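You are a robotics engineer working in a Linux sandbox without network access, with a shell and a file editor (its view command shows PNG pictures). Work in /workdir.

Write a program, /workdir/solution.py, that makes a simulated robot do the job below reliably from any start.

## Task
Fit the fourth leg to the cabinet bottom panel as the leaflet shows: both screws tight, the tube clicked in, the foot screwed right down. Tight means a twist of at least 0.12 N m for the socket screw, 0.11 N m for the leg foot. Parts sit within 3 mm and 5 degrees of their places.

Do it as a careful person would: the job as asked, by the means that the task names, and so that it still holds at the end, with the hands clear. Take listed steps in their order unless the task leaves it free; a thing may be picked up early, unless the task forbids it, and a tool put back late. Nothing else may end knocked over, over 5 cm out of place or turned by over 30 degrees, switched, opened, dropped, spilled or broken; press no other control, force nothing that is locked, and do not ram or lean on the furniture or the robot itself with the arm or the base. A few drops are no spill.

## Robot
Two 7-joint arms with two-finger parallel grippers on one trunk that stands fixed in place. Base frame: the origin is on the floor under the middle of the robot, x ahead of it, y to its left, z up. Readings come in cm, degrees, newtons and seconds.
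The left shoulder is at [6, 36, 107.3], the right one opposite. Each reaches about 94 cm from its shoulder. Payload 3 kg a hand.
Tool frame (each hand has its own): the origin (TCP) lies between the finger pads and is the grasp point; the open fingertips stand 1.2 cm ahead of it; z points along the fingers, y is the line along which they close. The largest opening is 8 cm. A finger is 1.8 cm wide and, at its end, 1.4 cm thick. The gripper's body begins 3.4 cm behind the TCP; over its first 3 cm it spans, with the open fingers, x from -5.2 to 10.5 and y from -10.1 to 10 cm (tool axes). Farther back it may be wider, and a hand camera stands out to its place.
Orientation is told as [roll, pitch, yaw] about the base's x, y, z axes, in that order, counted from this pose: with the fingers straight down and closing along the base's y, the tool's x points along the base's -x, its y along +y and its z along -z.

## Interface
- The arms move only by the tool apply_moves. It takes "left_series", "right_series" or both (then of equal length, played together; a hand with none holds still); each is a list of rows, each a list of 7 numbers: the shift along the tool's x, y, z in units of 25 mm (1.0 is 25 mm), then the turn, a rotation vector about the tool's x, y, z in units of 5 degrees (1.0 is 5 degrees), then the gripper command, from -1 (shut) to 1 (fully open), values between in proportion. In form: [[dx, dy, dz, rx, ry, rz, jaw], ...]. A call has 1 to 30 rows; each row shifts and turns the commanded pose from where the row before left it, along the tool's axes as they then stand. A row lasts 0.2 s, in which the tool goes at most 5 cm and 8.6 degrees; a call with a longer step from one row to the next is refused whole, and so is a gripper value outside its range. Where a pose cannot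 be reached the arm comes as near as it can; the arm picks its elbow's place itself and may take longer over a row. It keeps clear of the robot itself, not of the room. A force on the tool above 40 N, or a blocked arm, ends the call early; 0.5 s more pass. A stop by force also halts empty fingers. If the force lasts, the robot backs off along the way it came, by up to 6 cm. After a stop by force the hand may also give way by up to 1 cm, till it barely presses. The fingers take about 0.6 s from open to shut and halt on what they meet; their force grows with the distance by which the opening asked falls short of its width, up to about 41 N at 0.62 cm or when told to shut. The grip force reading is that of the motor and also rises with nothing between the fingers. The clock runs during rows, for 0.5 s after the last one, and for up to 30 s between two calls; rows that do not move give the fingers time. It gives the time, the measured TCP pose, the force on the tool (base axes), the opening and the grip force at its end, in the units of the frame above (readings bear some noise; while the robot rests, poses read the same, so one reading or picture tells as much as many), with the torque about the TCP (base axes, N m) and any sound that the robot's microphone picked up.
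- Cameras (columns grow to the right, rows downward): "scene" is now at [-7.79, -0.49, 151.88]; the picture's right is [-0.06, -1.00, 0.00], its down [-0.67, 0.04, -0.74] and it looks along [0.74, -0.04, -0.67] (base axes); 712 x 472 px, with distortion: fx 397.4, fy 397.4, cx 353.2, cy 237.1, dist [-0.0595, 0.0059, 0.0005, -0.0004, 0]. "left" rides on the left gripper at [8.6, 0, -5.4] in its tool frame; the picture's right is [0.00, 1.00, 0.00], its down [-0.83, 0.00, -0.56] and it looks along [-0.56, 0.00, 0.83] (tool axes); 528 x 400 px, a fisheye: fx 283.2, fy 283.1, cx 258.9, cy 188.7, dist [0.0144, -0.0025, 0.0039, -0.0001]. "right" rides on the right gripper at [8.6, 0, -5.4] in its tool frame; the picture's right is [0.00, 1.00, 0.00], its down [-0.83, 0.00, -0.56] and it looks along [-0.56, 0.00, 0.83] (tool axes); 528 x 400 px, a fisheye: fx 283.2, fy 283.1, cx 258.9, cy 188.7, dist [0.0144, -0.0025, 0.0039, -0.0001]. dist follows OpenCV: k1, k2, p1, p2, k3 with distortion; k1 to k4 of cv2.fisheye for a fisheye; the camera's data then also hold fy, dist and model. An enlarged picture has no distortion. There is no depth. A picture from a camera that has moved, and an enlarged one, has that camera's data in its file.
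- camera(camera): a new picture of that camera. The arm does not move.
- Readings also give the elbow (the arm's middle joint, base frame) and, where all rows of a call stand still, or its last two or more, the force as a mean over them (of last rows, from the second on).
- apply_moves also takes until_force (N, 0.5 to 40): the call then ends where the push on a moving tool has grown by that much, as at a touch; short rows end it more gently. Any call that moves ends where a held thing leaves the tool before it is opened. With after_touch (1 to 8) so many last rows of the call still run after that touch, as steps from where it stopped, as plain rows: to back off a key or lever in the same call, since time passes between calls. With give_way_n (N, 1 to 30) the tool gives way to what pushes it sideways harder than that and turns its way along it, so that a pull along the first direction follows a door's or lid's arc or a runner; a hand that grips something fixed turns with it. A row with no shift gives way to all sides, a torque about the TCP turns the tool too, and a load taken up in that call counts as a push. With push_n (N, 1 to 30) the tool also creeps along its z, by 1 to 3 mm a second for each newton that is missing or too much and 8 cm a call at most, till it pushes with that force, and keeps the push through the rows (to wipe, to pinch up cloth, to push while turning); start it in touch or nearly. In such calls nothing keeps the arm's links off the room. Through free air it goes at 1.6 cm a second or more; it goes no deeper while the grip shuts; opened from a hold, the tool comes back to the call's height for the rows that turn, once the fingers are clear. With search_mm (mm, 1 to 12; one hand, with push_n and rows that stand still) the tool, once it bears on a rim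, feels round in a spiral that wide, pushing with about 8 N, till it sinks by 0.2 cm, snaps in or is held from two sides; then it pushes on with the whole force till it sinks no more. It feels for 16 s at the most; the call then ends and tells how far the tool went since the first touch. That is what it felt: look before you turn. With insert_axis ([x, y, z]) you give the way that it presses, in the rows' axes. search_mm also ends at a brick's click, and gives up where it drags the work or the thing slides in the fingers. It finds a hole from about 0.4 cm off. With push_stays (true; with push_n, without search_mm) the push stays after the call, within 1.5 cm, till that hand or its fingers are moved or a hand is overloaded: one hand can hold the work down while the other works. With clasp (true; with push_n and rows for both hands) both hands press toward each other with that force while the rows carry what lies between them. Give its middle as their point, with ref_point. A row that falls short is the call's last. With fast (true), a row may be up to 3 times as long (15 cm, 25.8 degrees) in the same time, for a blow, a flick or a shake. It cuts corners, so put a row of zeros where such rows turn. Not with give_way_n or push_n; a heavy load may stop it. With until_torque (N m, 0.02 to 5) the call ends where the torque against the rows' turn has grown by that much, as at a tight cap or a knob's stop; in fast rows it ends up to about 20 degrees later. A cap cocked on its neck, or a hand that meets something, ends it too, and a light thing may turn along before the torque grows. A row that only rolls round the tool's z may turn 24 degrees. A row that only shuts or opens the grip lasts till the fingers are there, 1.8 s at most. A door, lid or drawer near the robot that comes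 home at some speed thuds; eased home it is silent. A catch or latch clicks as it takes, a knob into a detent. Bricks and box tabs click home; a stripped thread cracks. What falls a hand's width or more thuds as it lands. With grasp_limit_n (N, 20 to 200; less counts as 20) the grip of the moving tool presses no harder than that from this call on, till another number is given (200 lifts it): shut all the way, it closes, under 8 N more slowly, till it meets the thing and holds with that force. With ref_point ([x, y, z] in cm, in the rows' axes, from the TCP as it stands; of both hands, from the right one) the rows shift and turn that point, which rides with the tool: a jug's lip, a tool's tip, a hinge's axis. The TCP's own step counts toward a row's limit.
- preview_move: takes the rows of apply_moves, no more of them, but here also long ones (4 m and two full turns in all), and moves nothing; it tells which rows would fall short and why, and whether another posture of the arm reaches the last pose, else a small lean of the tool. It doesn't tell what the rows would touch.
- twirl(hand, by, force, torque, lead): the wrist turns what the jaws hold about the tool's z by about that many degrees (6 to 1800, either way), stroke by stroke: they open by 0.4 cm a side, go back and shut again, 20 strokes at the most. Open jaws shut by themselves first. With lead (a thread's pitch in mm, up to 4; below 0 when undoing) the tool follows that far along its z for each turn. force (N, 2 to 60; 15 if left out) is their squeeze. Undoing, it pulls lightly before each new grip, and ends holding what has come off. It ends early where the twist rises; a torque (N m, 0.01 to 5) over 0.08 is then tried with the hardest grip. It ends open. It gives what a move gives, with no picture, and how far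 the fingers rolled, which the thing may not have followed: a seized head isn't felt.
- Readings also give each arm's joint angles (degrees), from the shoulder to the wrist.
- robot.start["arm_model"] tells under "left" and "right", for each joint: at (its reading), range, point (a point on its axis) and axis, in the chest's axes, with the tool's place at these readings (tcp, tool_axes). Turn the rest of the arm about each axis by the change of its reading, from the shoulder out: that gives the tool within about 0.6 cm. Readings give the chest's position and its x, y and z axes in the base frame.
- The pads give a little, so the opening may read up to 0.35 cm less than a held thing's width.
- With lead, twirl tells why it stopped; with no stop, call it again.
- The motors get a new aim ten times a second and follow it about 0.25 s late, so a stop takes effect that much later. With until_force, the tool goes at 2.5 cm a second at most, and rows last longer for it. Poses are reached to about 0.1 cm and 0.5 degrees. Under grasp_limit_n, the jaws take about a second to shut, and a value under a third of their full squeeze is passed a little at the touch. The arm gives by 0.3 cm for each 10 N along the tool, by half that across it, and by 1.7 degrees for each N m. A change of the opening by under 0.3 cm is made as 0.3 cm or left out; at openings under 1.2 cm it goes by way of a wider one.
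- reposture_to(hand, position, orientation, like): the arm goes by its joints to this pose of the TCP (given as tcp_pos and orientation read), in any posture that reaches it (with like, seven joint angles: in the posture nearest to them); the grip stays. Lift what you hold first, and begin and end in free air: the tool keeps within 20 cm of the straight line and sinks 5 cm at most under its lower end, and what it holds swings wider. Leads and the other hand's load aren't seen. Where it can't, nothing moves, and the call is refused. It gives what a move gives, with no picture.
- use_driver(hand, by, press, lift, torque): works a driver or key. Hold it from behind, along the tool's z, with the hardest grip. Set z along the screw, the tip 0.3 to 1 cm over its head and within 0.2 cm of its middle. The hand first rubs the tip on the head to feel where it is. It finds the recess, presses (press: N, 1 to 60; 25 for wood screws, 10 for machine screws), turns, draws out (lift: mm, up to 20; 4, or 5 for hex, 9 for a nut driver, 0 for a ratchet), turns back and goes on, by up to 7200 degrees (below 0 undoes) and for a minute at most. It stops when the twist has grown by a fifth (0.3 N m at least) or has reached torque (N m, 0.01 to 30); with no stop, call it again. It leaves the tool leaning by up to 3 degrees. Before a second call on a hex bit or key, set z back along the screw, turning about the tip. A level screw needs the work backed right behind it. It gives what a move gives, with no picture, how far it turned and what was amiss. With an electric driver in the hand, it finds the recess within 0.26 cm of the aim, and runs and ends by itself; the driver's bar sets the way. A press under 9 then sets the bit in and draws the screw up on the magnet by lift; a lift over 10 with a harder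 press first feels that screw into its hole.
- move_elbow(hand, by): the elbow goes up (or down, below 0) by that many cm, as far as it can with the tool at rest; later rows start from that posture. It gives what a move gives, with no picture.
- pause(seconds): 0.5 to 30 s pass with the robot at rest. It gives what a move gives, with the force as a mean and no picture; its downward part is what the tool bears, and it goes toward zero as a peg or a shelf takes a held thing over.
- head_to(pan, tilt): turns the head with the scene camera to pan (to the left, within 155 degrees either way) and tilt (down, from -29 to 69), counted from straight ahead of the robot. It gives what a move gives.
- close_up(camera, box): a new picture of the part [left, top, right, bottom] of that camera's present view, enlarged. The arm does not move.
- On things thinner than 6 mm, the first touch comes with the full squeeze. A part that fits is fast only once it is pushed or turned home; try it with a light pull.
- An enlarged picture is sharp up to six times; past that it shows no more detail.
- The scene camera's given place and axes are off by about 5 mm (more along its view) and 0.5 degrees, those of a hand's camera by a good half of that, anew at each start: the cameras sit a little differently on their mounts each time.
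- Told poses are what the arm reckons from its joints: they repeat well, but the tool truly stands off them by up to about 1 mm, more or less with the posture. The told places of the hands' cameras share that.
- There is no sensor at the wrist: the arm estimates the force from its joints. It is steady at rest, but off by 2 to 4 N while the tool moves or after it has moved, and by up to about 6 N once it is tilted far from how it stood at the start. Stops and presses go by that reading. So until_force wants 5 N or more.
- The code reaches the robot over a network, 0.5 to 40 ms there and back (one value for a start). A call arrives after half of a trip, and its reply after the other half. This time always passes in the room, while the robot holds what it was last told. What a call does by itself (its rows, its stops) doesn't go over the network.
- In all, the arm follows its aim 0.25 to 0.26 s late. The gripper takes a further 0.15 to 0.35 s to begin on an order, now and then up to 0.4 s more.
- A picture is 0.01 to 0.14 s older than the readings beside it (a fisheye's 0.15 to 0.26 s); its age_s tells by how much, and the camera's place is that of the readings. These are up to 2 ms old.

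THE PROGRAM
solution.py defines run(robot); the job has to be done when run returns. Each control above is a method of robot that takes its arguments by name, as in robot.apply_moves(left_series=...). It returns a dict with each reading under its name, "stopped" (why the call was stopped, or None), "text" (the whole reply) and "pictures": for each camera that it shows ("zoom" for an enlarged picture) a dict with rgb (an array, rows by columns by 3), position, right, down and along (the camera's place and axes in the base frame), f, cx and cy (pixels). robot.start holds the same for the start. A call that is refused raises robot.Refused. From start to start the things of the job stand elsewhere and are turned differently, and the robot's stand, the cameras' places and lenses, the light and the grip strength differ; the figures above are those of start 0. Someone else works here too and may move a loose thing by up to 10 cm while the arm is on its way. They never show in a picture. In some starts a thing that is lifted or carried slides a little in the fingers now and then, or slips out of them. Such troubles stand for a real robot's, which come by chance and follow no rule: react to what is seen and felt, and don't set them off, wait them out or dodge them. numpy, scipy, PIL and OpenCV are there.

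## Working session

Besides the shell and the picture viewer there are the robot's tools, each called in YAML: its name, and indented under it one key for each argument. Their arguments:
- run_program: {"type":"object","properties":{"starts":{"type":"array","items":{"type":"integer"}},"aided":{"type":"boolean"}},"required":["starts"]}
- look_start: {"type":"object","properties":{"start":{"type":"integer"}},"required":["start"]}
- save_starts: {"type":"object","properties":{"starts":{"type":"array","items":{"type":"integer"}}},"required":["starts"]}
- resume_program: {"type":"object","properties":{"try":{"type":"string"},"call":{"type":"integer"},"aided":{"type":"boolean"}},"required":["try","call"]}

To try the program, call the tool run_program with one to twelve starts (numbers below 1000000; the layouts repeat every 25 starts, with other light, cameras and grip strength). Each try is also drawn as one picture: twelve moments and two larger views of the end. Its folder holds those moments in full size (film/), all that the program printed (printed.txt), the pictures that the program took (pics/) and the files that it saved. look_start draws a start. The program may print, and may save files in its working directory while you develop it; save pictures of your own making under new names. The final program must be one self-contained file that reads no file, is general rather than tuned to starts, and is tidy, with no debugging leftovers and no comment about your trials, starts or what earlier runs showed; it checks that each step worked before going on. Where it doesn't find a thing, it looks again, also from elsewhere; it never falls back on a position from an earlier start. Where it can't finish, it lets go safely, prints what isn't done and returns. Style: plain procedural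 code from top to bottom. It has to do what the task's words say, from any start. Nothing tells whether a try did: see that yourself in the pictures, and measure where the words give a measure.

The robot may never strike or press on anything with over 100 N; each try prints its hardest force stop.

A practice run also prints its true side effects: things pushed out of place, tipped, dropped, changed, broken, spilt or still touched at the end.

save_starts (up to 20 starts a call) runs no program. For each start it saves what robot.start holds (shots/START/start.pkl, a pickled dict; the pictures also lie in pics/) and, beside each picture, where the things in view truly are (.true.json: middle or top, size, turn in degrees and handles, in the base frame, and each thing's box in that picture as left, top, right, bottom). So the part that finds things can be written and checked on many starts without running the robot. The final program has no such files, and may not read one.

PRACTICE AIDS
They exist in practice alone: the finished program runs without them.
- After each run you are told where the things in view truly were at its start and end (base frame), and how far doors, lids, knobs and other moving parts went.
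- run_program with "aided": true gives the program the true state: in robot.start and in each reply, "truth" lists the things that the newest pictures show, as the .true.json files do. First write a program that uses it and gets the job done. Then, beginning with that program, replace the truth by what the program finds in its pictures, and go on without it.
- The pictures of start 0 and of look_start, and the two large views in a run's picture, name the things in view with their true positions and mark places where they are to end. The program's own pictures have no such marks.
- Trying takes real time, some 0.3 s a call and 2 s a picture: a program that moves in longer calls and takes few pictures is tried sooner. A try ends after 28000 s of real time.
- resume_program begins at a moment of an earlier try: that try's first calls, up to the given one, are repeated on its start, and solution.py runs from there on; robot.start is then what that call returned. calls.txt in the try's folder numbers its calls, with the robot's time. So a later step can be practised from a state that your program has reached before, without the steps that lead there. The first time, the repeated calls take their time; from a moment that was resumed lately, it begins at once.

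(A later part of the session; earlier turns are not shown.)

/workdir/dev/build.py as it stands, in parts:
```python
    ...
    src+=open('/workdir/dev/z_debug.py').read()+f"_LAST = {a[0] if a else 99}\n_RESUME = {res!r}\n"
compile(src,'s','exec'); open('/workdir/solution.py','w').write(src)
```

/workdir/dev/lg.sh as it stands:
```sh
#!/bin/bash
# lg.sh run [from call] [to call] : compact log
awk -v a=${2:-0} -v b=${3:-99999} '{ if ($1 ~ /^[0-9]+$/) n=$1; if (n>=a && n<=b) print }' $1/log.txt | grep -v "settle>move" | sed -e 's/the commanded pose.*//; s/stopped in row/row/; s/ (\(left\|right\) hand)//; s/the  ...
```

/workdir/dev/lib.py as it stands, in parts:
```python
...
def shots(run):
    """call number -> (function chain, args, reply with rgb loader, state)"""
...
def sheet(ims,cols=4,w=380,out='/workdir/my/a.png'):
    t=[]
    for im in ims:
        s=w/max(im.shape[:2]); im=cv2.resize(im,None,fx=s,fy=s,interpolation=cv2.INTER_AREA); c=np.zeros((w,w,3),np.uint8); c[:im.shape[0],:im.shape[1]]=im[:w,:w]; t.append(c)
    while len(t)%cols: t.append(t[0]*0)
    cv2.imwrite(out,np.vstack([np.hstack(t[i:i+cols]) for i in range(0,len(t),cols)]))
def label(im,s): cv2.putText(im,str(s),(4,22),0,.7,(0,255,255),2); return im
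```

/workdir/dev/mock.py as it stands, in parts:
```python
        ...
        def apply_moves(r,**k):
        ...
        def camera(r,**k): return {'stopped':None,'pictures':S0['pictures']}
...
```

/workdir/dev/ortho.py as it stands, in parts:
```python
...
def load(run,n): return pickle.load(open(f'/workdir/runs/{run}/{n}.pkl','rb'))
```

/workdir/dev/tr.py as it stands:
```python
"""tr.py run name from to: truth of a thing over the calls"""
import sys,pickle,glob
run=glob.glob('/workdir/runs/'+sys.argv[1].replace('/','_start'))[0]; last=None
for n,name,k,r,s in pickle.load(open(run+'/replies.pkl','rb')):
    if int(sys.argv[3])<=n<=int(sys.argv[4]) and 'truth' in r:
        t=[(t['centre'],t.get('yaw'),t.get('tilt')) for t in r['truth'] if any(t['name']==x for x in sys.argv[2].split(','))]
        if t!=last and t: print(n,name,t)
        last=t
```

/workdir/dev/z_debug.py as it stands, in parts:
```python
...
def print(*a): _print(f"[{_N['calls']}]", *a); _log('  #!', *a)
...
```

```bash
cd /workdir; python3 - <<'E'
import pickle,glob,re
for n,name,k,r,s in pickle.load(open('/workdir/runs/025_start101/replies.pkl','rb')):
    if n in (289,335,336,337): print(n,name,{a:b for a,b in k.items() if 'series' not in a},{a:b for a,b in r.items() if not a.startswith(('right','chest','head p','truth','pictures'))})
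E
python3 dev/tr.py 025/101 "leg tube,leg socket" 286 340; grep -l twirl runs/0[01]*/calls.txt; for f in $(grep -l twirl runs/0[01]*/calls.txt | tail -2); do grep twirl $f | cut -c1-200;  grep -i -A3 "twirl\|rolled" $(dirname $f)/printed.txt | cut -c1-250 | head -20; done; ls my/*.png | head -30
```

```text
289 apply_moves {'until_force': 28} {'stopped': "stopped in row 15 (left hand): the force on the tool changed by as much as was asked; the commanded pose now lies on the row's line, as far along as the tool got", 'time_s': 416.9, 'left_tcp_pos': [70.54, 5.49, 82.08], 'left_orientation': [0.1, 1.1, -91.5], 'left_force': [-1.0, -0.2, 3.5], 'left_moment': [-0.03, 0.13, 0.1], 'left_grip_width': 3.21, 'left_grip_force': 41.5, 'left_joint angles': [30.7, 47.6, -6.4, 85.1, 5.0, 48.0, -68.6], 'left_elbow': [31.31, 22.11, 122.6], "left joints allow a turn about the tool's z of": [160.0, -210.0], 'heard': 'snap', 'stopped in row 15 (left hand)': "the force on the tool changed by as much as was asked; the commanded pose now lies on the row's line, as far along as the tool got"}
335 twirl {'hand': 'left', 'by': 1800, 'force': 20, 'torque': 0.22, 'lead': 3} {'stopped': None, 'time_s': 540.0, 'left_tcp_pos': [70.58, 5.47, 86.46], 'left_orientation': [-0.3, -0.2, 129.2], 'left_force': [1.3, -0.1, 1.0], 'left_mean force': [1.23, -0.51, 0.41], 'left_moment': [0.01, 0.21, 0.02], 'left_grip_width': 6.49, 'left_grip_force': 0.1, 'left_joint angles': [-2.6, 50.1, 36.8, 84.4, -33.7, 56.9, -187.7], 'left_elbow': [34.71, 32.39, 122.5], 'fingers rolled': 1040.0, 'strokes': 7}
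336 twirl {'hand': 'left', 'by': 1800, 'force': 20, 'torque': 0.22, 'lead': 3} {'stopped': 'it has come off its thread and is still held', 'time_s': 584.6, 'left_tcp_pos': [70.49, 5.43, 86.29], 'left_orientation': [0.6, 0.1, -34.1], 'left_force': [0.6, -1.1, -0.1], 'left_moment': [0.03, 0.01, 0.0], 'left_grip_width': 5.1, 'left_grip_force': 18.9, 'left_joint angles': [22.0, 43.1, 4.3, 86.1, -4.5, 51.0, -6.1], 'left_elbow': [31.3, 25.09, 124.78], 'heard': 'pop', 'fingers rolled': 398.0, 'strokes': 5}
337 twirl {'hand': 'left', 'by': 1800, 'force': 20, 'torque': 0.22, 'lead': 3} {'stopped': None, 'time_s': 649.4, 'left_tcp_pos': [70.46, 5.55, 86.32], 'left_orientation': [-0.3, 0.4, 124.9], 'left_force': [-0.1, -2.0, 0.9], 'left_mean force': [-0.09, -1.98, 1.23], 'left_moment': [0.09, 0.11, -0.01], 'left_grip_width': 6.48, 'left_grip_force': 0.0, 'left_joint angles': [-5.3, 51.1, 40.0, 85.2, -36.8, 56.7, -190.6], 'left_elbow': [34.9, 33.3, 122.2], 'fingers rolled': 1100.0, 'strokes': 7}
286 apply_moves [([70.5, 5.6, 76.7], -91.0, 0), ([70.6, 5.8, 84.1], -46.0, 1)]
287 apply_moves [([70.5, 5.6, 76.7], -91.0, 0), ([70.6, 5.6, 82.5], -46.0, 1)]
288 apply_moves [([70.5, 5.6, 76.7], -91.0, 0), ([70.6, 5.5, 80.3], -46.0, 1)]
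289 apply_moves [([70.6, 5.6, 76.7], -91.0, 0), ([70.6, 5.6, 80.2], -46.0, 0)]
332 apply_moves [([70.6, 5.5, 76.7], -91.0, 0), ([70.6, 5.5, 80.2], -46.0, 0)]
335 twirl [([70.5, 5.5, 76.7], -91.0, 0), ([70.5, 5.5, 80.2], -46.0, 0)]
336 twirl [([70.5, 5.5, 76.7], -91.0, 0), ([70.5, 5.5, 80.3], -47.0, 1)]
337 twirl [([70.5, 5.5, 76.7], -91.0, 0), ([70.5, 5.5, 80.3], -65.0, 0)]
338 twirl [([70.5, 5.5, 76.7], -91.0, 0), ([70.5, 5.5, 80.3], 115.0, 0)]
339 twirl [([70.5, 5.5, 76.7], -91.0, 0), ([70.5, 5.5, 80.3], -65.0, 0)]
runs/017_start6/calls.txt
runs/018_start6/calls.txt
runs/019_start6/calls.txt
67 137.5 s twirl
{'stopped': 'the grip shut on nothing', 'time_s': 137.5, 'heard': 'thud, thud', 'fingers rolled': 280.0, 'strokes': 2}
 left [37.75, -16.6, 85.7] [-0.4, -0.1, -95.9] F [-1.5, -0.7, 1.2] M [0.02, -0.08, -0.06] w 0.0 34.8 q [48.4, 28.7, 10.7, 112.9, -7.6, 39.1, -32.1]
    leg foot [42.4, -25.5, 2.0] 65.0 180 [0.0, 4.1]
    leg tube [12.9, 39.4, 1.7] 114.0 90 [-0.7, 4.1]
[('apply', 3.2, 4.6), ('apply', 3.4, 5.0), ('apply', 1.4, 3.8), ('apply', 1.5, 4.4), ('apply', 1.7, 5.9), ('apply', 1.1, 3.5), ('apply', 1.4, 4.6), ('apply', 3.4, 8.4), ('apply', 3.0, 7.7), ('apply', 3.2, 9.2), ('camer', 0.0, 2.4), ('close', 0.0, 2.1
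72 160.3 s twirl
{'stopped': None, 'time_s': 160.3, 'fingers rolled': 720.0, 'strokes': 5}
 left [73.1, 16.31, 86.75] [-0.4, 0.0, -176.0] F [0.1, 0.1, 1.3] M [0.04, 0.09, -0.04] w 6.5 0.0 q [-3.4, 43.1, 24.3, 89.8, -21.4, 51.8, -147.5]
    leg foot [73.1, 16.3, 84.8] -94.0 0 [82.7, 86.8]
    leg tube [73.1, 16.3, 80.2] -104.0 0 [76.4, 83.9]
[('apply', 3.1, 4.9), ('apply', 2.1, 3.0), ('apply', 2.2, 4.9), ('apply', 1.3, 3.3), ('apply', 1.7, 4.1), ('apply', 2.8, 7.0), ('apply', 3.1, 7.0), ('apply', 1.1, 3.6), ('apply', 1.2, 2.4), ('apply', 1.3, 2.0), ('apply', 3.2, 4.4), ('apply', 2.8, 4.7
my/a.png
my/b.png
my/c.png
my/r17.png
my/sheet0.png
my/sheet1.png
my/sheet2.png
```

```bash
cd /workdir; cat runs/019_start6/calls.txt | tail -8; cat runs/019_start6/printed.txt | grep -v "^\[(" | cut -c1-220; ls runs/019_start6 runs/019_start6/pics | head -30; grep -n "twirl" runs/019_start6/*.py runs/018_start6/*.py dev/*.py 2>/dev/null | cut -c1-200; ls my dev
```

```text
66 114.3 s apply_moves
67 114.3 s camera
68 115.2 s apply_moves
69 115.9 s apply_moves
70 117.8 s apply_moves
71 117.9 s camera
72 160.3 s twirl
73 160.4 s camera
 right [81.92, -21.76, 75.88] [-0.3, 19.9, -73.1] F [0.0, 1.5, -0.7] M [-0.11, 0.2, 0.02] w 3.27 44.8 q [17.3, 75.0, -23.6, 46.9, 45.8, 70.2, 62.9]
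    leg tube [71.6, -39.9, 75.7] -164.0 90 [73.7, 77.6]
 right [72.24, -42.05, 75.99] [0.0, 19.9, -72.8] F [-0.2, 1.5, -0.1] M [-0.18, 0.13, 0.15] w 3.2 44.6 q [13.5, 55.7, -28.6, 86.0, 48.8, 62.0, 35.9]
 right [61.93, 1.9, 92.04] [0.2, 55.0, -89.7] F [1.4, 1.5, -0.8] M [0.08, 0.4, 0.21] w 3.2 44.7 q [38.1, 29.5, -13.9, 108.8, 85.7, 53.3, 53.3]
[3.94990058e-04 8.18146336e-01 5.75009927e-01]
 left [61.88, 11.07, 98.32] [0.2, -55.1, -90.4] F [-2.2, -0.9, 1.6] M [0.05, -0.03, 0.22] w 6.05 0.1 q [4.1, 16.4, 9.0, 118.5, 68.4, 56.3, -124.4]
    leg tube [61.9, 4.0, 93.0] -109.0 55 [89.3, 96.8]
 left [61.9, 5.67, 94.35] [-0.3, -54.6, -89.8] F [-3.5, -1.2, 1.5] M [0.04, -0.19, 0.35] w 3.23 44.9 q [7.9, 22.6, 11.9, 115.6, 72.0, 49.5, -125.6]
    leg tube [73.1, 16.4, 89.8] -101.0 1 [86.0, 93.5]
 left [73.07, 16.32, 91.95] [-0.2, -0.2, -89.8] F [0.1, -0.5, 0.4] M [-0.05, -0.1, -0.11] w 3.23 45.3 q [25.9, 36.2, -11.8, 89.8, 8.8, 55.0, -78.5]
[-0.03 -0.08  2.15]
 left [73.14, 16.24, 84.82] [0.1, -0.1, -89.9] F [0.0, 0.0, 2.7] M [-0.19, -0.1, -0.13] w 3.23 45.3 q [26.2, 42.5, -11.7, 90.5, 10.8, 48.0, -79.7]
STOPPED stopped in row 8 (left hand): the force on the tool changed by as much as was asked; the commanded pose now lies on the row's line, as far along as the tool got
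{'stopped': "stopped in row 8 (left hand): the force on the tool changed by as much as was asked; the commanded pose now lies on the row's line, as far along as the tool got", 'time_s': 96.8, 'stopped in row 8 (left hand
 left [73.12, 16.25, 82.45] [0.1, -0.1, -89.9] F [-0.5, -0.7, 2.1] M [-0.06, -0.15, -0.14] w 3.23 45.1 q [25.7, 44.9, -11.0, 90.1, 10.9, 45.9, -79.7]
    leg tube [73.1, 16.3, 80.3] -102.0 1 [76.5, 84.1]
    leg socket [73.1, 16.3, 76.7] -93.0 0 [75.0, 78.5]
{'stopped': None, 'time_s': 100.2, 'heard': 'snap'}
 left [73.19, 16.19, 82.35] [0.1, 0.1, -90.3] F [-6.1, -0.1, 24.3] M [0.21, 0.22, -0.07] w 3.23 45.0 q [25.5, 45.3, -10.9, 89.6, 10.6, 46.1, -79.8]
    leg tube [73.2, 16.3, 80.2] -102.0 0 [76.4, 83.9]
    leg socket [73.2, 16.3, 76.7] -93.0 0 [75.0, 78.5]
 left [59.87, -18.22, 77.96] [-0.2, 0.3, 3.8] F [1.2, -0.1, 0.8] M [-0.18, 0.2, -0.04] w 5.05 44.9 q [56.3, 63.9, -17.8, 63.5, 20.0, 55.4, 40.4]
    leg foot [73.3, 16.2, 89.0] -94.0 1 [86.9, 91.1]
    leg tube [73.2, 16.3, 80.2] -102.0 0 [76.4, 83.9]
[-0.15  0.02  1.89]
 left [73.04, 16.36, 88.33] [0.1, 0.0, 4.2] F [0.8, 0.1, 0.9] M [-0.12, 0.06, -0.07] w 5.05 44.7 q [38.0, 41.9, -26.6, 90.0, 21.7, 53.3, 8.3]
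STOPPED stopped in row 7 (left hand): the force on the tool changed by as much as was asked; the commanded pose now lies on the row's line, as far along as the tool got
{'stopped': "stopped in row 7 (left hand): the force on the tool changed by as much as was asked; the commanded pose now lies on the row's line, as far along as the tool got", 'time_s': 117.8, 'stopped in row 7 (left han
 left [73.02, 16.27, 87.3] [0.0, 0.1, 4.2] F [-0.2, -0.7, 1.6] M [-0.18, 0.04, 0.01] w 5.05 44.6 q [37.6, 42.8, -26.0, 90.0, 22.2, 52.4, 8.2]
    leg foot [73.2, 16.3, 85.4] -94.0 0 [83.3, 87.5]
    leg tube [73.2, 16.3, 80.2] -102.0 0 [76.4, 83.9]
{'stopped': None, 'time_s': 160.3, 'fingers rolled': 720.0, 'strokes': 5}
 left [73.1, 16.31, 86.75] [-0.4, 0.0, -176.0] F [0.1, 0.1, 1.3] M [0.04, 0.09, -0.04] w 6.5 0.0 q [-3.4, 43.1, 24.3, 89.8, -21.4, 51.8, -147.5]
    leg foot [73.1, 16.3, 84.8] -94.0 0 [82.7, 86.8]
    leg tube [73.1, 16.3, 80.2] -104.0 0 [76.4, 83.9]
runs/019_start6:
calls.txt
film
film.png
pics
printed.txt
solution.py

runs/019_start6/pics:
050_right.json
050_right.png
059_left.json
059_left.png
060_zoom.json
060_zoom.png
068_left.json
068_left.png
073_left.json
073_left.png
075_left.json
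075_left.png
085_left.json
085_left.png
090_left.json
090_left.png
093_left.json
093_left.png
runs/019_start6/solution.py:147:    r=note(robot.twirl(hand='left',by=720,force=20,torque=.3,lead=3)); full(r); show('left'); cam('left'); tell('leg foot','leg tube')
runs/018_start6/solution.py:142:    r=note(robot.twirl(hand='left',by=720,force=20,torque=.3,lead=3)); full(r); show('left'); cam('left'); tell('leg foot','leg tube')
dev/e10.py:55:        r=note(robot.twirl(hand='left',by=1800,force=20,torque=.3,lead=3)); full(r); show('left'); cam('left'); tell('leg foot','leg tube')
dev/e11.py:20:        r=note(robot.twirl(hand='left',by=1800,force=20,torque=.3,lead=3)); full(r); show('left'); cam('left'); tell('leg foot','leg tube')
dev/e12.py:41:    r=note(robot.twirl(hand='left',by=720,force=20,torque=.3,lead=3)); full(r); show('left'); cam('left'); tell('leg foot','leg tube')
dev/e13.py:3:    r=note(robot.twirl(hand='left',by=1080,force=20,torque=.22,lead=3)); full(r); show('left'); cam('left'); tell('leg foot','leg tube','leg socket')
dev/e13.py:4:    r=note(robot.twirl(hand='left',by=60,force=30,torque=.22,lead=3)); full(r); show('left'); cam('left'); tell('leg foot','leg tube','leg socket')
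dev/mock.py:51:        def twirl(r,**k): r.t+=85; r.p['left']=g.shift(z=-1.2)@r.p['left']; return r.out('torque')
dev:
b.sh
build.py
data.py
e1.py
e10.py
e11.py
e12.py
e13.py
e14.py
e2.py
e3.py
e4.py
e5.py
e6.py
e7.py
e8.py
e9.py
ed.py
ik.py
lg.sh
lib.py
lib0.py
m1.py
mock.py
ortho.py
plot.py
sheet.py
t1.py
t2.py
t3.py
t4.py
t5.py
t6.py
t7.py
tr.py
v1.py
v2.py
v2b.py
v3.py
worlds.pkl
z_debug.py
zs.py

my:
a.png
b.png
c.png
r17.png
sheet0.png
sheet1.png
sheet2.png
```

```bash
cd /workdir; cat dev/e13.py | cut -c1-200; ls runs | head -24 | tr '\n' ' '; grep -l "twist at the wrist" runs/*/printed.txt | while read f; do echo $f; grep -v "^\[(" $f | cut -c1-230 | head -12; done; sed -n '330,340p' runs/025_start101/calls.txt; ls runs/025_start101/*.pkl
```

```text
def run(robot):
    robot=Timed(robot); init(robot)
    r=note(robot.twirl(hand='left',by=1080,force=20,torque=.22,lead=3)); full(r); show('left'); cam('left'); tell('leg foot','leg tube','leg socket')
    r=note(robot.twirl(hand='left',by=60,force=30,torque=.22,lead=3)); full(r); show('left'); cam('left'); tell('leg foot','leg tube','leg socket')
    print(r['text'])
    print(robot.log)
003_start0 004_start2 005_start2 006_start2 007_start2 008_start2 009_start2 010_start6 011_start6 012_start6 013_start6 014_start6 015_start6 016_start6 017_start6 018_start6 019_start6 020_start6 021_start25 021_start26 021_start27 021_start28 021_start29 021_start30 runs/020_start6/printed.txt
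STOPPED the twist at the wrist rose to the torque asked for
{'stopped': 'the twist at the wrist rose to the torque asked for', 'time_s': 222.0, 'fingers rolled': 728.0, 'strokes': 6}
 left [73.11, 16.22, 86.3] [-0.3, 0.5, -133.2] F [-1.4, -0.5, -0.5] M [-0.05, -0.21, -0.2] w 6.53 0.1 q [-1.2, 42.9, 21.6, 89.9, -19.5, 51.0, -105.6]
    leg foot [73.1, 16.3, 84.2] -96.0 0 [82.1, 86.2]
    leg tube [73.1, 16.3, 80.2] -104.0 0 [76.4, 83.9]
    leg socket [73.1, 16.3, 76.7] -95.0 0 [75.0, 78.5]
STOPPED the twist at the wrist rose to the torque asked for
{'stopped': 'the twist at the wrist rose to the torque asked for', 'time_s': 234.6, 'fingers rolled': 2.0, 'strokes': 2}
 left [73.16, 16.27, 86.29] [-0.2, 0.6, -139.0] F [-0.2, -0.1, 1.5] M [-0.01, -0.18, 0.06] w 6.47 0.0 q [-2.1, 43.1, 22.6, 90.0, -20.6, 50.8, -110.9]
    leg foot [73.1, 16.3, 84.2] -95.0 0 [82.1, 86.2]
    leg tube [73.1, 16.3, 80.2] -103.0 0 [76.4, 83.9]
    leg socket [73.1, 16.3, 76.7] -94.0 0 [75.0, 78.5]
330 469.0 s apply_moves
331 469.8 s apply_moves
332 471.8 s apply_moves
333 473.0 s apply_moves
334 473.7 s apply_moves
335 540.0 s twirl
336 584.6 s twirl
337 649.4 s twirl
338 713.3 s twirl
339 776.5 s twirl
340 777.6 s apply_moves
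runs/025_start101/replies.pkl
runs/025_start101/state_11_1.pkl
runs/025_start101/state_11_2.pkl
runs/025_start101/state_121_5.pkl
runs/025_start101/state_138_6.pkl
runs/025_start101/state_196_7.pkl
runs/025_start101/state_225_8.pkl
runs/025_start101/state_27_3.pkl
runs/025_start101/state_291_9.pkl
runs/025_start101/state_2_0.pkl
runs/025_start101/state_369_10.pkl
runs/025_start101/state_369_11.pkl
runs/025_start101/state_369_12.pkl
runs/025_start101/state_52_4.pkl
```

```bash
cd /workdir; cat > dev/x1.py <<'E'
import numpy as np
def run(robot):
    def mv(rows,tag='',**k):
        r=robot.apply_moves(left_series=rows,**k)
        if tag:
            t={x['name']:x for x in r['truth']}
            print(tag,r['left_tcp_pos'],r['left_orientation'][2],'F',r['left_force'],'M',r['left_moment'][2],'w',r['left_grip_width'],r.get('heard',''),(r['stopped'] or '')[:70],
              [(t[n]['centre'],t[n]['yaw']) for n in ('leg foot','leg tube','leg socket') if n in t])
        return r
    robot.camera(camera='left')
    op=6.3/4-1
    def roll(a,jaw,step=20,lead=0.3):
        n=int(np.ceil(abs(a)/step)); return [[0,0,a/n/360*lead/2.5*(jaw<0),0,0,a/n/5,jaw]]*n
    for i in range(3):
        mv(roll(-150,op)); mv([[0]*6+[-1]],'shut',grasp_limit_n=20)
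        if i<2: mv(roll(150,-1),'rolled',until_torque=0.12); mv([[0]*6+[op]])
    mv(roll(60,-1),'60',until_torque=0.12)
    r=mv(roll(60,-1,2),'slow',until_torque=0.12)
    for i in range(5): mv(roll(1,-1,.5)+[[0]*6+[-1]]*2,'+1')
    mv([[0]*6+[op]],'open'); mv([[0]*6+[-1]],'hard',grasp_limit_n=200)
    for i in range(4): mv(roll(3,-1,1)+[[0]*6+[-1]]*2,'+3')
    mv(roll(15,-1,15)+[[0]*6+[-1]]*2,'+15')
    for i in range(4): mv([[0,0,-0.15/2.5,0,0,0,-1]]+[[0]*6+[-1]]*2,'pull')
E
cp dev/x1.py solution.py
```

```text
(no output)
```

resume_program:
  try: "025_start101"
  call: 335
  aided: true

```text
start 101: the program ran to its end; ended at 583 s after 29 calls; force stops 0; side effects: lg foot is still touched; picture: runs/026_start101/film.png
truly, at the start (base frame, cm): cabinet bottom panel middle [80.4, 17.1, 80.1], turned -91.0 degrees; leg socket middle [66.2, -14.6, 77.8], turned -95.0 degrees; socket screw middle [78.2, -15.9, 77.2], turned 65.0 degrees; socket screw middle [76.2, -20.5, 77.2], turned 65.0 degrees; leg tube middle [90.0, -36.8, 75.7], turned 115.0 degrees; leg foot middle [75.0, -36.9, 76.0], turned -101.0 degrees; leg parts block middle [65.7, -20.5, 75.5], turned -95.0 degrees; screw block middle [77.2, -18.2, 75.5], turned -115.0 degrees; cross screwdriver middle [59.3, 25.7, 75.5], turned -85.0 degrees; electric cross screwdriver middle [89.4, -19.0, 89.9], turned -90.0 degrees; way bar (green end pushed in: it drives in; red: o middle [88.9, -19.0, 84.8], slid to 0.5 (shut -0.5, open 0.5); electric cross screwdriver shaft middle [89.5, -19.0, 79.5], turned to 0.0 degrees (shut 0.0, open 360.0); tool block middle [89.5, -19.0, 77.5], turned -90.0 degrees
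truly, at the end (base frame, cm): cabinet bottom panel middle [80.0, 17.1, 80.1], turned -92.0 degrees; leg socket middle [70.5, 5.5, 76.7], turned -91.0 degrees; socket screw middle [70.4, 2.2, 75.7], turned -25.0 degrees; socket screw middle [70.7, 8.8, 75.7], turned 147.0 degrees; leg tube middle [70.6, 5.5, 80.7], turned -56.0 degrees; leg foot middle [70.6, 5.5, 84.8], turned -110.0 degrees; cross screwdriver middle [59.3, 25.7, 75.5], turned -85.0 degrees; screw block middle [76.9, -18.2, 75.5], turned -114.0 degrees; leg parts block middle [65.7, -20.6, 75.5], turned -95.0 degrees; way bar (green end pushed in: it drives in; red: o middle [88.9, -19.0, 84.9], slid to 0.5 (shut -0.5, open 0.5); electric cross screwdriver middle [89.5, -19.1, 89.9], turned -90.0 degrees; electric cross screwdriver shaft middle [89.2, -18.9, 79.5], turned to -4291.5 degrees (shut 0.0, open 360.0); tool block middle [89.2, -18.9, 77.5], turned -90.0 degrees; leaflet middle [109.8, 1.9, 87.3], turned -91.0 degrees
truly, parts that move: way bar (green end pushed in: it drives in; red: o slides from -5 (shut) to 5 (open) mm: 5 at the start, 5 to 5 on the way, 5 at the end; electric cross screwdriver shaft turns from 0 (shut) to 360 (open) degrees: 0 at the start, -4291.5 to 0 on the way, -4291.5 at the end
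 -79.0), ([70.5, 5.5, 80.2], -46.0), ([70.5, 5.5, 76.7], -91.0)]
+1 [70.52, 5.45, 86.16] -160.5 F [0.3, -0.9, 1.1] M 0.29 w 5.09   [([70.5, 5.5, 84.2], -80.0), ([70.5, 5.5, 80.2], -46.0), ([70.5, 5.5, 76.7], -91.0)]
+1 [70.52, 5.45, 86.16] -161.4 F [0.9, -1.8, 0.7] M 0.3 w 5.09   [([70.5, 5.5, 84.2], -80.0), ([70.5, 5.5, 80.2], -46.0), ([70.5, 5.5, 76.7], -91.0)]
+1 [70.52, 5.45, 86.16] -162.5 F [1.0, -1.9, 1.1] M 0.29 w 5.09   [([70.5, 5.5, 84.2], -82.0), ([70.5, 5.5, 80.2], -46.0), ([70.5, 5.5, 76.7], -91.0)]
+1 [70.52, 5.45, 86.16] -163.3 F [0.2, -0.9, 0.9] M 0.36 w 5.09   [([70.5, 5.5, 84.2], -82.0), ([70.5, 5.5, 80.2], -46.0), ([70.5, 5.5, 76.7], -91.0)]
+1 [70.52, 5.45, 86.16] -164.5 F [0.5, -1.7, 0.0] M 0.41 w 5.09   [([70.5, 5.5, 84.2], -84.0), ([70.5, 5.5, 80.2], -46.0), ([70.5, 5.5, 76.7], -91.0)]
open [70.52, 5.45, 86.16] -164.5 F [0.6, -1.6, 0.1] M 0.31 w 6.29   [([70.5, 5.5, 84.2], -83.0), ([70.5, 5.5, 80.2], -46.0), ([70.5, 5.5, 76.7], -91.0)]
hard [70.52, 5.45, 86.16] -164.5 F [0.6, -1.6, 0.1] M 0.32 w 5.06   [([70.5, 5.5, 84.2], -83.0), ([70.5, 5.5, 80.2], -46.0), ([70.5, 5.5, 76.7], -91.0)]
+3 [70.52, 5.46, 86.16] -167.3 F [0.7, -1.8, 0.0] M 0.31 w 5.06   [([70.5, 5.5, 84.2], -86.0), ([70.5, 5.5, 80.2], -46.0), ([70.5, 5.5, 76.7], -91.0)]
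+3 [70.52, 5.46, 86.15] -170.4 F [-0.4, -0.9, 0.2] M 0.3 w 5.06   [([70.5, 5.5, 84.2], -89.0), ([70.5, 5.5, 80.2], -46.0), ([70.5, 5.5, 76.7], -91.0)]
+3 [70.52, 5.46, 86.15] -173.3 F [0.7, -0.5, 0.5] M 0.21 w 5.06   [([70.5, 5.5, 84.2], -92.0), ([70.5, 5.5, 80.2], -46.0), ([70.5, 5.5, 76.7], -91.0)]
+3 [70.52, 5.46, 86.15] -176.3 F [0.3, -0.5, 0.5] M 0.28 w 5.06   [([70.5, 5.5, 84.2], -95.0), ([70.5, 5.5, 80.2], -46.0), ([70.5, 5.5, 76.7], -91.0)]
+15 [70.5, 5.45, 86.14] 168.3 F [-0.3, -0.5, -0.8] M 0.14 w 5.06 pop  [([70.5, 5.5, 84.2], -110.0), ([70.5, 5.5, 80.1], -56.0), ([70.5, 5.5, 76.7], -91.0)]
pull [70.51, 5.46, 86.28] 168.4 F [2.5, -0.4, 1.1] M 0.07 w 5.06   [([70.5, 5.5, 84.3], -110.0), ([70.5, 5.5, 80.3], -56.0), ([70.5, 5.5, 76.7], -91.0)]
pull [70.53, 5.44, 86.46] 168.4 F [0.5, 0.0, -0.7] M -0.03 w 5.06   [([70.5, 5.5, 84.5], -110.0), ([70.5, 5.5, 80.4], -56.0), ([70.5, 5.5, 76.7], -91.0)]
pull [70.52, 5.45, 86.61] 168.4 F [0.3, 0.3, -1.1] M -0.1 w 5.06   [([70.5, 5.5, 84.6], -110.0), ([70.5, 5.5, 80.6], -56.0), ([70.5, 5.5, 76.7], -91.0)]
pull [70.54, 5.45, 86.75] 168.4 F [0.6, -0.1, -1.6] M -0.09 w 5.06   [([70.6, 5.5, 84.8], -110.0), ([70.6, 5.5, 80.7], -56.0), ([70.5, 5.5, 76.7], -91.0)]
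```

```bash
cd /workdir; head -12 runs/026_start101/printed.txt | cut -c1-250
```

```text
shut [70.53, 5.46, 86.45] -80.7 F [1.2, -2.7, -0.5] M 0.04 w 5.12   [([70.5, 5.5, 84.5], -59.0), ([70.5, 5.5, 80.2], -46.0), ([70.5, 5.5, 76.7], -91.0)]
rolled [70.55, 5.5, 86.35] 129.2 F [0.4, -1.6, 0.2] M 0.19 w 5.12  stopped in row 8 (left hand): the torque grew by the amount asked; the [([70.6, 5.5, 84.4], 150.0), ([70.5, 5.5, 80.2], -46.0), ([70.5, 5.5, 76.7], -91.0)]
shut [70.55, 5.45, 86.33] -80.5 F [1.6, -0.4, 0.0] M 0.14 w 5.12   [([70.6, 5.5, 84.4], 150.0), ([70.5, 5.5, 80.2], -46.0), ([70.5, 5.5, 76.7], -91.0)]
rolled [70.52, 5.46, 86.19] 129.4 F [1.6, 0.2, -1.0] M 0.19 w 5.12   [([70.5, 5.5, 84.2], 0.0), ([70.5, 5.5, 80.2], -46.0), ([70.5, 5.5, 76.7], -91.0)]
shut [70.53, 5.45, 86.22] -80.7 F [0.8, 1.5, -0.9] M -0.03 w 5.09   [([70.5, 5.5, 84.2], 0.0), ([70.5, 5.5, 80.2], -46.0), ([70.5, 5.5, 76.7], -91.0)]
60 [70.52, 5.46, 86.18] -140.7 F [1.0, -2.1, 2.8] M -0.05 w 5.09   [([70.5, 5.5, 84.2], -60.0), ([70.5, 5.5, 80.2], -46.0), ([70.5, 5.5, 76.7], -91.0)]
slow [70.52, 5.45, 86.16] -159.9 F [0.5, -1.1, 0.9] M 0.09 w 5.09  stopped in row 11 (left hand): the torque grew by the amount asked; th [([70.5, 5.5, 84.2], -79.0), ([70.5, 5.5, 80.2], -46.0), ([70.5, 5.5, 76.7], -91.0)]
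+1 [70.52, 5.45, 86.16] -160.5 F [0.3, -0.9, 1.1] M 0.29 w 5.09   [([70.5, 5.5, 84.2], -80.0), ([70.5, 5.5, 80.2], -46.0), ([70.5, 5.5, 76.7], -91.0)]
+1 [70.52, 5.45, 86.16] -161.4 F [0.9, -1.8, 0.7] M 0.3 w 5.09   [([70.5, 5.5, 84.2], -80.0), ([70.5, 5.5, 80.2], -46.0), ([70.5, 5.5, 76.7], -91.0)]
+1 [70.52, 5.45, 86.16] -162.5 F [1.0, -1.9, 1.1] M 0.29 w 5.09   [([70.5, 5.5, 84.2], -82.0), ([70.5, 5.5, 80.2], -46.0), ([70.5, 5.5, 76.7], -91.0)]
+1 [70.52, 5.45, 86.16] -163.3 F [0.2, -0.9, 0.9] M 0.36 w 5.09   [([70.5, 5.5, 84.2], -82.0), ([70.5, 5.5, 80.2], -46.0), ([70.5, 5.5, 76.7], -91.0)]
+1 [70.52, 5.45, 86.16] -164.5 F [0.5, -1.7, 0.0] M 0.41 w 5.09   [([70.5, 5.5, 84.2], -84.0), ([70.5, 5.5, 80.2], -46.0), ([70.5, 5.5, 76.7], -91.0)]
```

```bash
cd /workdir; python3 - <<'E'
s=open('/workdir/dev/x1.py').read()
s=s[:s.index("    mv(roll(60,-1),'60'")]+'''    mv(roll(60,-1))
    still=[[0]*6+[-1]]*2
    for a in (10,6,4,4,3,3,2,2,2,2,1,1,1,1,1,1,1,1,1,1):
        r=mv(roll(a,-1,1)+still); m=robot.pause(seconds=.5)
        o=mv([[0]*6+[5.6/4-1]]); m2=robot.pause(seconds=.5)
        t={x['name']:x for x in o['truth']}
        print(a,m['left_orientation'][2],m2['left_orientation'][2],'M',r['left_moment'][2],m['left_moment'][2],m2['left_moment'][2],'diff %.2f'%(m['left_moment'][2]-m2['left_moment'][2]),r.get('heard',''),[t[n]['yaw'] for n in ('leg foot','leg tube','leg socket')],t['leg tube']['centre'])
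        if 'pop' in r.get('heard',''): break
        mv([[0]*6+[-1]])
'''
s=s.replace(",'shut',",",'',").replace(",'rolled',until_torque=0.12","")
open('/workdir/solution.py','w').write(s); open('/workdir/dev/x2.py','w').write(s)
E
```

```text
(no output)
```

resume_program:
  try: "025_start101"
  call: 335
  aided: true

```text
start 101: the program ran to its end; ended at 676 s after 112 calls; force stops 0; side effects: lg foot is still touched; picture: runs/027_start101/film.png
truly, at the start (base frame, cm): cabinet bottom panel middle [80.4, 17.1, 80.1], turned -91.0 degrees; leg socket middle [66.2, -14.6, 77.8], turned -95.0 degrees; socket screw middle [78.2, -15.9, 77.2], turned 65.0 degrees; socket screw middle [76.2, -20.5, 77.2], turned 65.0 degrees; leg tube middle [90.0, -36.8, 75.7], turned 115.0 degrees; leg foot middle [75.0, -36.9, 76.0], turned -101.0 degrees; leg parts block middle [65.7, -20.5, 75.5], turned -95.0 degrees; screw block middle [77.2, -18.2, 75.5], turned -115.0 degrees; cross screwdriver middle [59.3, 25.7, 75.5], turned -85.0 degrees; electric cross screwdriver middle [89.4, -19.0, 89.9], turned -90.0 degrees; way bar (green end pushed in: it drives in; red: o middle [88.9, -19.0, 84.8], slid to 0.5 (shut -0.5, open 0.5); electric cross screwdriver shaft middle [89.5, -19.0, 79.5], turned to 0.0 degrees (shut 0.0, open 360.0); tool block middle [89.5, -19.0, 77.5], turned -90.0 degrees
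truly, at the end (base frame, cm): cabinet bottom panel middle [80.0, 17.1, 80.1], turned -92.0 degrees; leg socket middle [70.6, 5.5, 76.7], turned -91.0 degrees; socket screw middle [70.5, 2.2, 75.7], turned -25.0 degrees; socket screw middle [70.7, 8.8, 75.7], turned 147.0 degrees; leg tube middle [70.6, 5.5, 80.2], turned -46.0 degrees; leg foot middle [70.6, 5.5, 84.2], turned -99.0 degrees; cross screwdriver middle [59.3, 25.7, 75.5], turned -85.0 degrees; screw block middle [76.9, -18.2, 75.5], turned -114.0 degrees; leg parts block middle [65.7, -20.6, 75.5], turned -95.0 degrees; way bar (green end pushed in: it drives in; red: o middle [88.9, -19.0, 84.9], slid to 0.5 (shut -0.5, open 0.5); electric cross screwdriver middle [89.5, -19.1, 89.9], turned -90.0 degrees; electric cross screwdriver shaft middle [89.2, -18.9, 79.5], turned to -4291.5 degrees (shut 0.0, open 360.0); tool block middle [89.2, -18.9, 77.5], turned -90.0 degrees; leaflet middle [109.8, 1.9, 87.3], turned -91.0 degrees
truly, parts that move: way bar (green end pushed in: it drives in; red: o slides from -5 (shut) to 5 (open) mm: 5 at the start, 5 to 5 on the way, 5 at the end; electric cross screwdriver shaft turns from 0 (shut) to 360 (open) degrees: 0 at the start, -4291.5 to 0 on the way, -4291.5 at the end
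10 -150.5 -150.5 M 0.04 0.04 0.04 diff 0.00  [-69.0, -46.0, -91.0] [70.6, 5.5, 80.2]
6 -156.3 -156.8 M 0.06 0.07 0.02 diff 0.05  [-75.0, -46.0, -91.0] [70.6, 5.5, 80.2]
4 -160.5 -160.5 M 0.07 0.07 0.0 diff 0.07  [-79.0, -46.0, -91.0] [70.6, 5.5, 80.2]
4 -164.1 -164.6 M 0.14 0.14 0.03 diff 0.11  [-83.0, -46.0, -91.0] [70.6, 5.5, 80.2]
3 -167.1 -167.6 M 0.27 0.27 0.16 diff 0.11  [-86.0, -46.0, -91.0] [70.6, 5.5, 80.2]
3 -170.4 -170.4 M 0.27 0.27 0.16 diff 0.11  [-88.0, -46.0, -91.0] [70.6, 5.5, 80.2]
2 -172.3 -172.6 M 0.3 0.3 0.13 diff 0.17  [-90.0, -46.0, -91.0] [70.6, 5.5, 80.2]
2 -174.2 -174.7 M 0.24 0.23 0.06 diff 0.17  [-92.0, -46.0, -91.0] [70.6, 5.5, 80.2]
2 -176.5 -176.5 M 0.22 0.21 0.06 diff 0.15  [-94.0, -46.0, -91.0] [70.6, 5.5, 80.2]
2 -178.3 -178.8 M 0.29 0.29 0.1 diff 0.19  [-96.0, -46.0, -91.0] [70.6, 5.5, 80.2]
1 -179.1 -179.6 M 0.27 0.25 0.11 diff 0.14  [-96.0, -46.0, -91.0] [70.6, 5.5, 80.2]
1 179.8 179.3 M 0.24 0.24 0.06 diff 0.18  [-97.0, -46.0, -91.0] [70.6, 5.5, 80.2]
1 178.9 178.4 M 0.26 0.26 0.09 diff 0.17  [-97.0, -46.0, -91.0] [70.6, 5.5, 80.2]
1 178.0 177.5 M 0.26 0.26 0.05 diff 0.21  [-97.0, -46.0, -91.0] [70.6, 5.5, 80.2]
1 176.8 176.3 M 0.25 0.24 0.05 diff 0.19  [-98.0, -46.0, -91.0] [70.6, 5.5, 80.2]
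1 175.9 175.4 M 0.22 0.21 -0.02 diff 0.23  [-98.0, -46.0, -91.0] [70.6, 5.5, 80.2]
1 174.7 174.2 M 0.21 0.2 0.0 diff 0.20  [-99.0, -46.0, -91.0] [70.6, 5.5, 80.2]
1 173.9 173.4 M 0.2 0.23 0.03 diff 0.20  [-99.0, -46.0, -91.0] [70.6, 5.5, 80.2]
1 173.1 172.2 M 0.55 0.55 0.06 diff 0.49  [-99.0, -46.0, -91.0] [70.6, 5.5, 80.2]
1 172.1 171.6 M 0.35 0.36 0.06 diff 0.30  [-99.0, -46.0, -91.0] [70.6, 5.5, 80.2]
```

```bash
cd /workdir; W=165 dev/lg.sh runs/025_start100 244 326 | grep -v "seen \(foot\|parts\|screw\|tool\)\|outline share\|park>" | sed 's/ j\[.*\]//' | cut -c1-150; python3 dev/tr.py 025/100 "leg tube" 293 312
```

```text
244 t326 face_tube>go_to_any>travel R [ 85.65 -43.88 83.97] [-11 -25 87] F[1 1 2] w7.98
246 t327 face_tube>sight>look close_up
 # seen tube err [0.08 0.9 0. ] tilt 90.0/90 yaw 54.2
248 t328 fetch_tube>face_tube>look close_up
250 t331 fetch_tube>take>travel R [ 86.71 -34.57 85.9 ] [-15 10 79] F[1 1 2] w5.19
252 t332 take>sight>look close_up
 # seen tube err [-0.06 0.31 0. ] tilt 90.0/90 yaw 54.2
254 t333 fetch_tube>take>travel R [ 86.53 -34.91 85.97] [-15 10 78] F[0 3 2] w5.19
258 t338 take>grip>move R [ 88.84 -37.09 76.47] [-16 10 78] F[0 1 1] w5.19
259 t340 take>grip>set_opening R [ 88.84 -37.1 76.46] [-16 10 78] F[0 1 1] w3.18
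260 t341 fetch_tube>take>move R [ 88.84 -37.15 80.41] [-16 10 78] F[1 1 1] w3.18
262 t348 hand_over>go>travel R [62.01 2. 92.24] [ 0 50 -90] F[1 2 3] w3.18
265 t351 hand_over>go>travel L [62.09 11.44 98.9 ] [ 0 -50 -90] F[-2 1 0] w6.99
267 t354 hand_over>grip>move L [62.05 6.02 94.55] [ 0 -50 -90] F[-3 1 0] w6.99
268 t356 hand_over>grip>set_opening L [61.96 6. 94.54] [ 0 -50 -90] F[-4 1 1] w3.21
269 t357 hand_over>release>set_opening R [61.99 2.05 92.24] [ 0 50 -90] F[2 3 2] w5.16
270 t358 hand_over>release>move R [61.95 -3.3 96.67] [ 0 50 -90] F[1 2 3] w5.16
274 t364 sight_seat>go_to_any>travel L [75.05 5.01 87.8 ] [ 0 0 -90] F[-2 1 1] w3.21
276 t364 click_tube>sight_seat>look close_up
 # seat [75.07 10.09 75.9 ] -82.43 socket err [-0.03 0.09 0.05] tilt 0.0/0 yaw -0.4
278 t366 show_load>go_to_any>travel L [82.23 24.96 83.75] [ 0 0 -90] F[-2 1 0] w3.21
280 t368 measure_load>show_load>look close_up
 # load [-0.02 -0.01 1.93] [ 0.01 -0.01 -1. ] tube err [-0.08 0.02 -0.16] tilt 0.5/180 yaw 1.9
282 t370 lower_into>go_over>travel L [74.99 10.05 86.01] [ 0 0 -87] F[-2 2 2] w3.21
285 t373 click_tube>lower_into>move L [75.06 10.03 84. ] [ -1 0 -87] F[-2 1 1] w3.21 |stopped: row 8: TOUCH; 
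286 t374 click_tube>lower_into>move L [75.01 10.04 86.11] [ 0 0 -87] F[-2 1 0] w3.21
289 t378 click_tube>lower_into>move L [75.09 10.15 84.06] [ 0 0 -87] F[-3 1 1] w3.21 |stopped: row 8: TOUCH; 
290 t378 click_tube>lower_into>move L [75.08 10.21 86.17] [ 0 0 -87] F[-2 1 0] w3.21
292 t383 click_tube>lower_into>move L [75.1 10.01 81.97] [ 0 0 -87] F[-2 0 1] w3.21
293 t387 click_tube L [75.14 9.99 81.96] [ 0 0 -88] F[-3 1 4] w3.21 |stopped: row 16: TOUCH; 
294 t390 click_tube>move L [75.09 10.02 86.84] [ 0 0 -87] F[-3 1 -1] w3.21
 #! Trouble: the tube did not click in
296 t396 set_down>go_over>travel L [66.03 -0.98 81.65] [ 0 0 15] F[-2 1 1] w3.21
297 t398 stand_tube_down>set_down>move L [66.08 -1.03 79.57] [ 0 0 15] F[-1 1 2] w3.21 |stopped: row 8: TOUCH; 
298 t399 set_down>release>set_opening L [65.98 -1.01 79.57] [ 0 0 15] F[-2 1 1] w5.22
299 t401 set_down>release>move L [66.01 -0.93 85.58] [ 0 0 15] F[-1 1 0] w5.22
303 t408 fetch_tube>take>travel R [66.01 -9.86 85.16] [ 0 60 -90] F[2 2 3] w5.16
305 t410 take>sight>look close_up
 #! Trouble: the tube is not where it was
308 t413 recover>survey>look close_up
310 t418 face_tube>go_to_any>travel R [62.43 -2.81 83.27] [ 19 -22 -25] F[2 1 1] w5.16
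312 t419 face_tube>sight>look close_up
 # seen tube err [0.59 0.1 0.05] tilt 0.0/180 yaw -38.8
 #! Trouble: the tube does not lie as it seemed
314 t421 face_tube>go_to_any>travel R [65.96 -3.82 89.54] [ 20 -22 6] F[2 2 2] w5.16
316 t422 face_tube>sight>look close_up
 #! Trouble: the tube is not where it was
319 t432 recover>survey>park reposture_to R [ 40.08 -55.1 104.08] [ 0 0 10] F[0 2 2] w5.16
320 t432 recover>survey>look close_up
322 t437 face_tube>go_to_any>travel R [62.79 -0.44 83.98] [ 0 -26 0] F[1 2 1] w5.16
324 t438 face_tube>sight>look close_up
 #! Trouble: the tube is not where it was
#STEP put the parts block back call 324
#STEP put the panel back call 324
293 apply_moves [([75.2, 10.0, 80.1], -104.0, 180)]
294 apply_moves [([75.1, 10.0, 85.0], -104.0, 180)]
296 apply_moves [([65.9, -1.1, 79.8], -1.0, 180)]
297 apply_moves [([66.0, -1.1, 77.8], -1.0, 180)]
298 apply_moves [([65.9, -1.1, 77.7], -1.0, 180)]
```

```bash
cd /workdir; python3 - <<'E'
exec(open('/workdir/dev/lib.py').read())
ims=[]
for run in ('025/100','025/101','025/106'):
  for n,s in shots(run).items():
    if 'face_tube' in s[0] or ('fetch_tube' in s[0] and run=='025/106'):
        ims.append(label(np.clip(cv2.imread(s[4])*1.6,0,255).astype(np.uint8),f'{run[-3:]}:{n} '+s[0].split('>')[-2]))
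print(len(ims)); sheet(ims[:20],5,320)
E
```

```text
19
```

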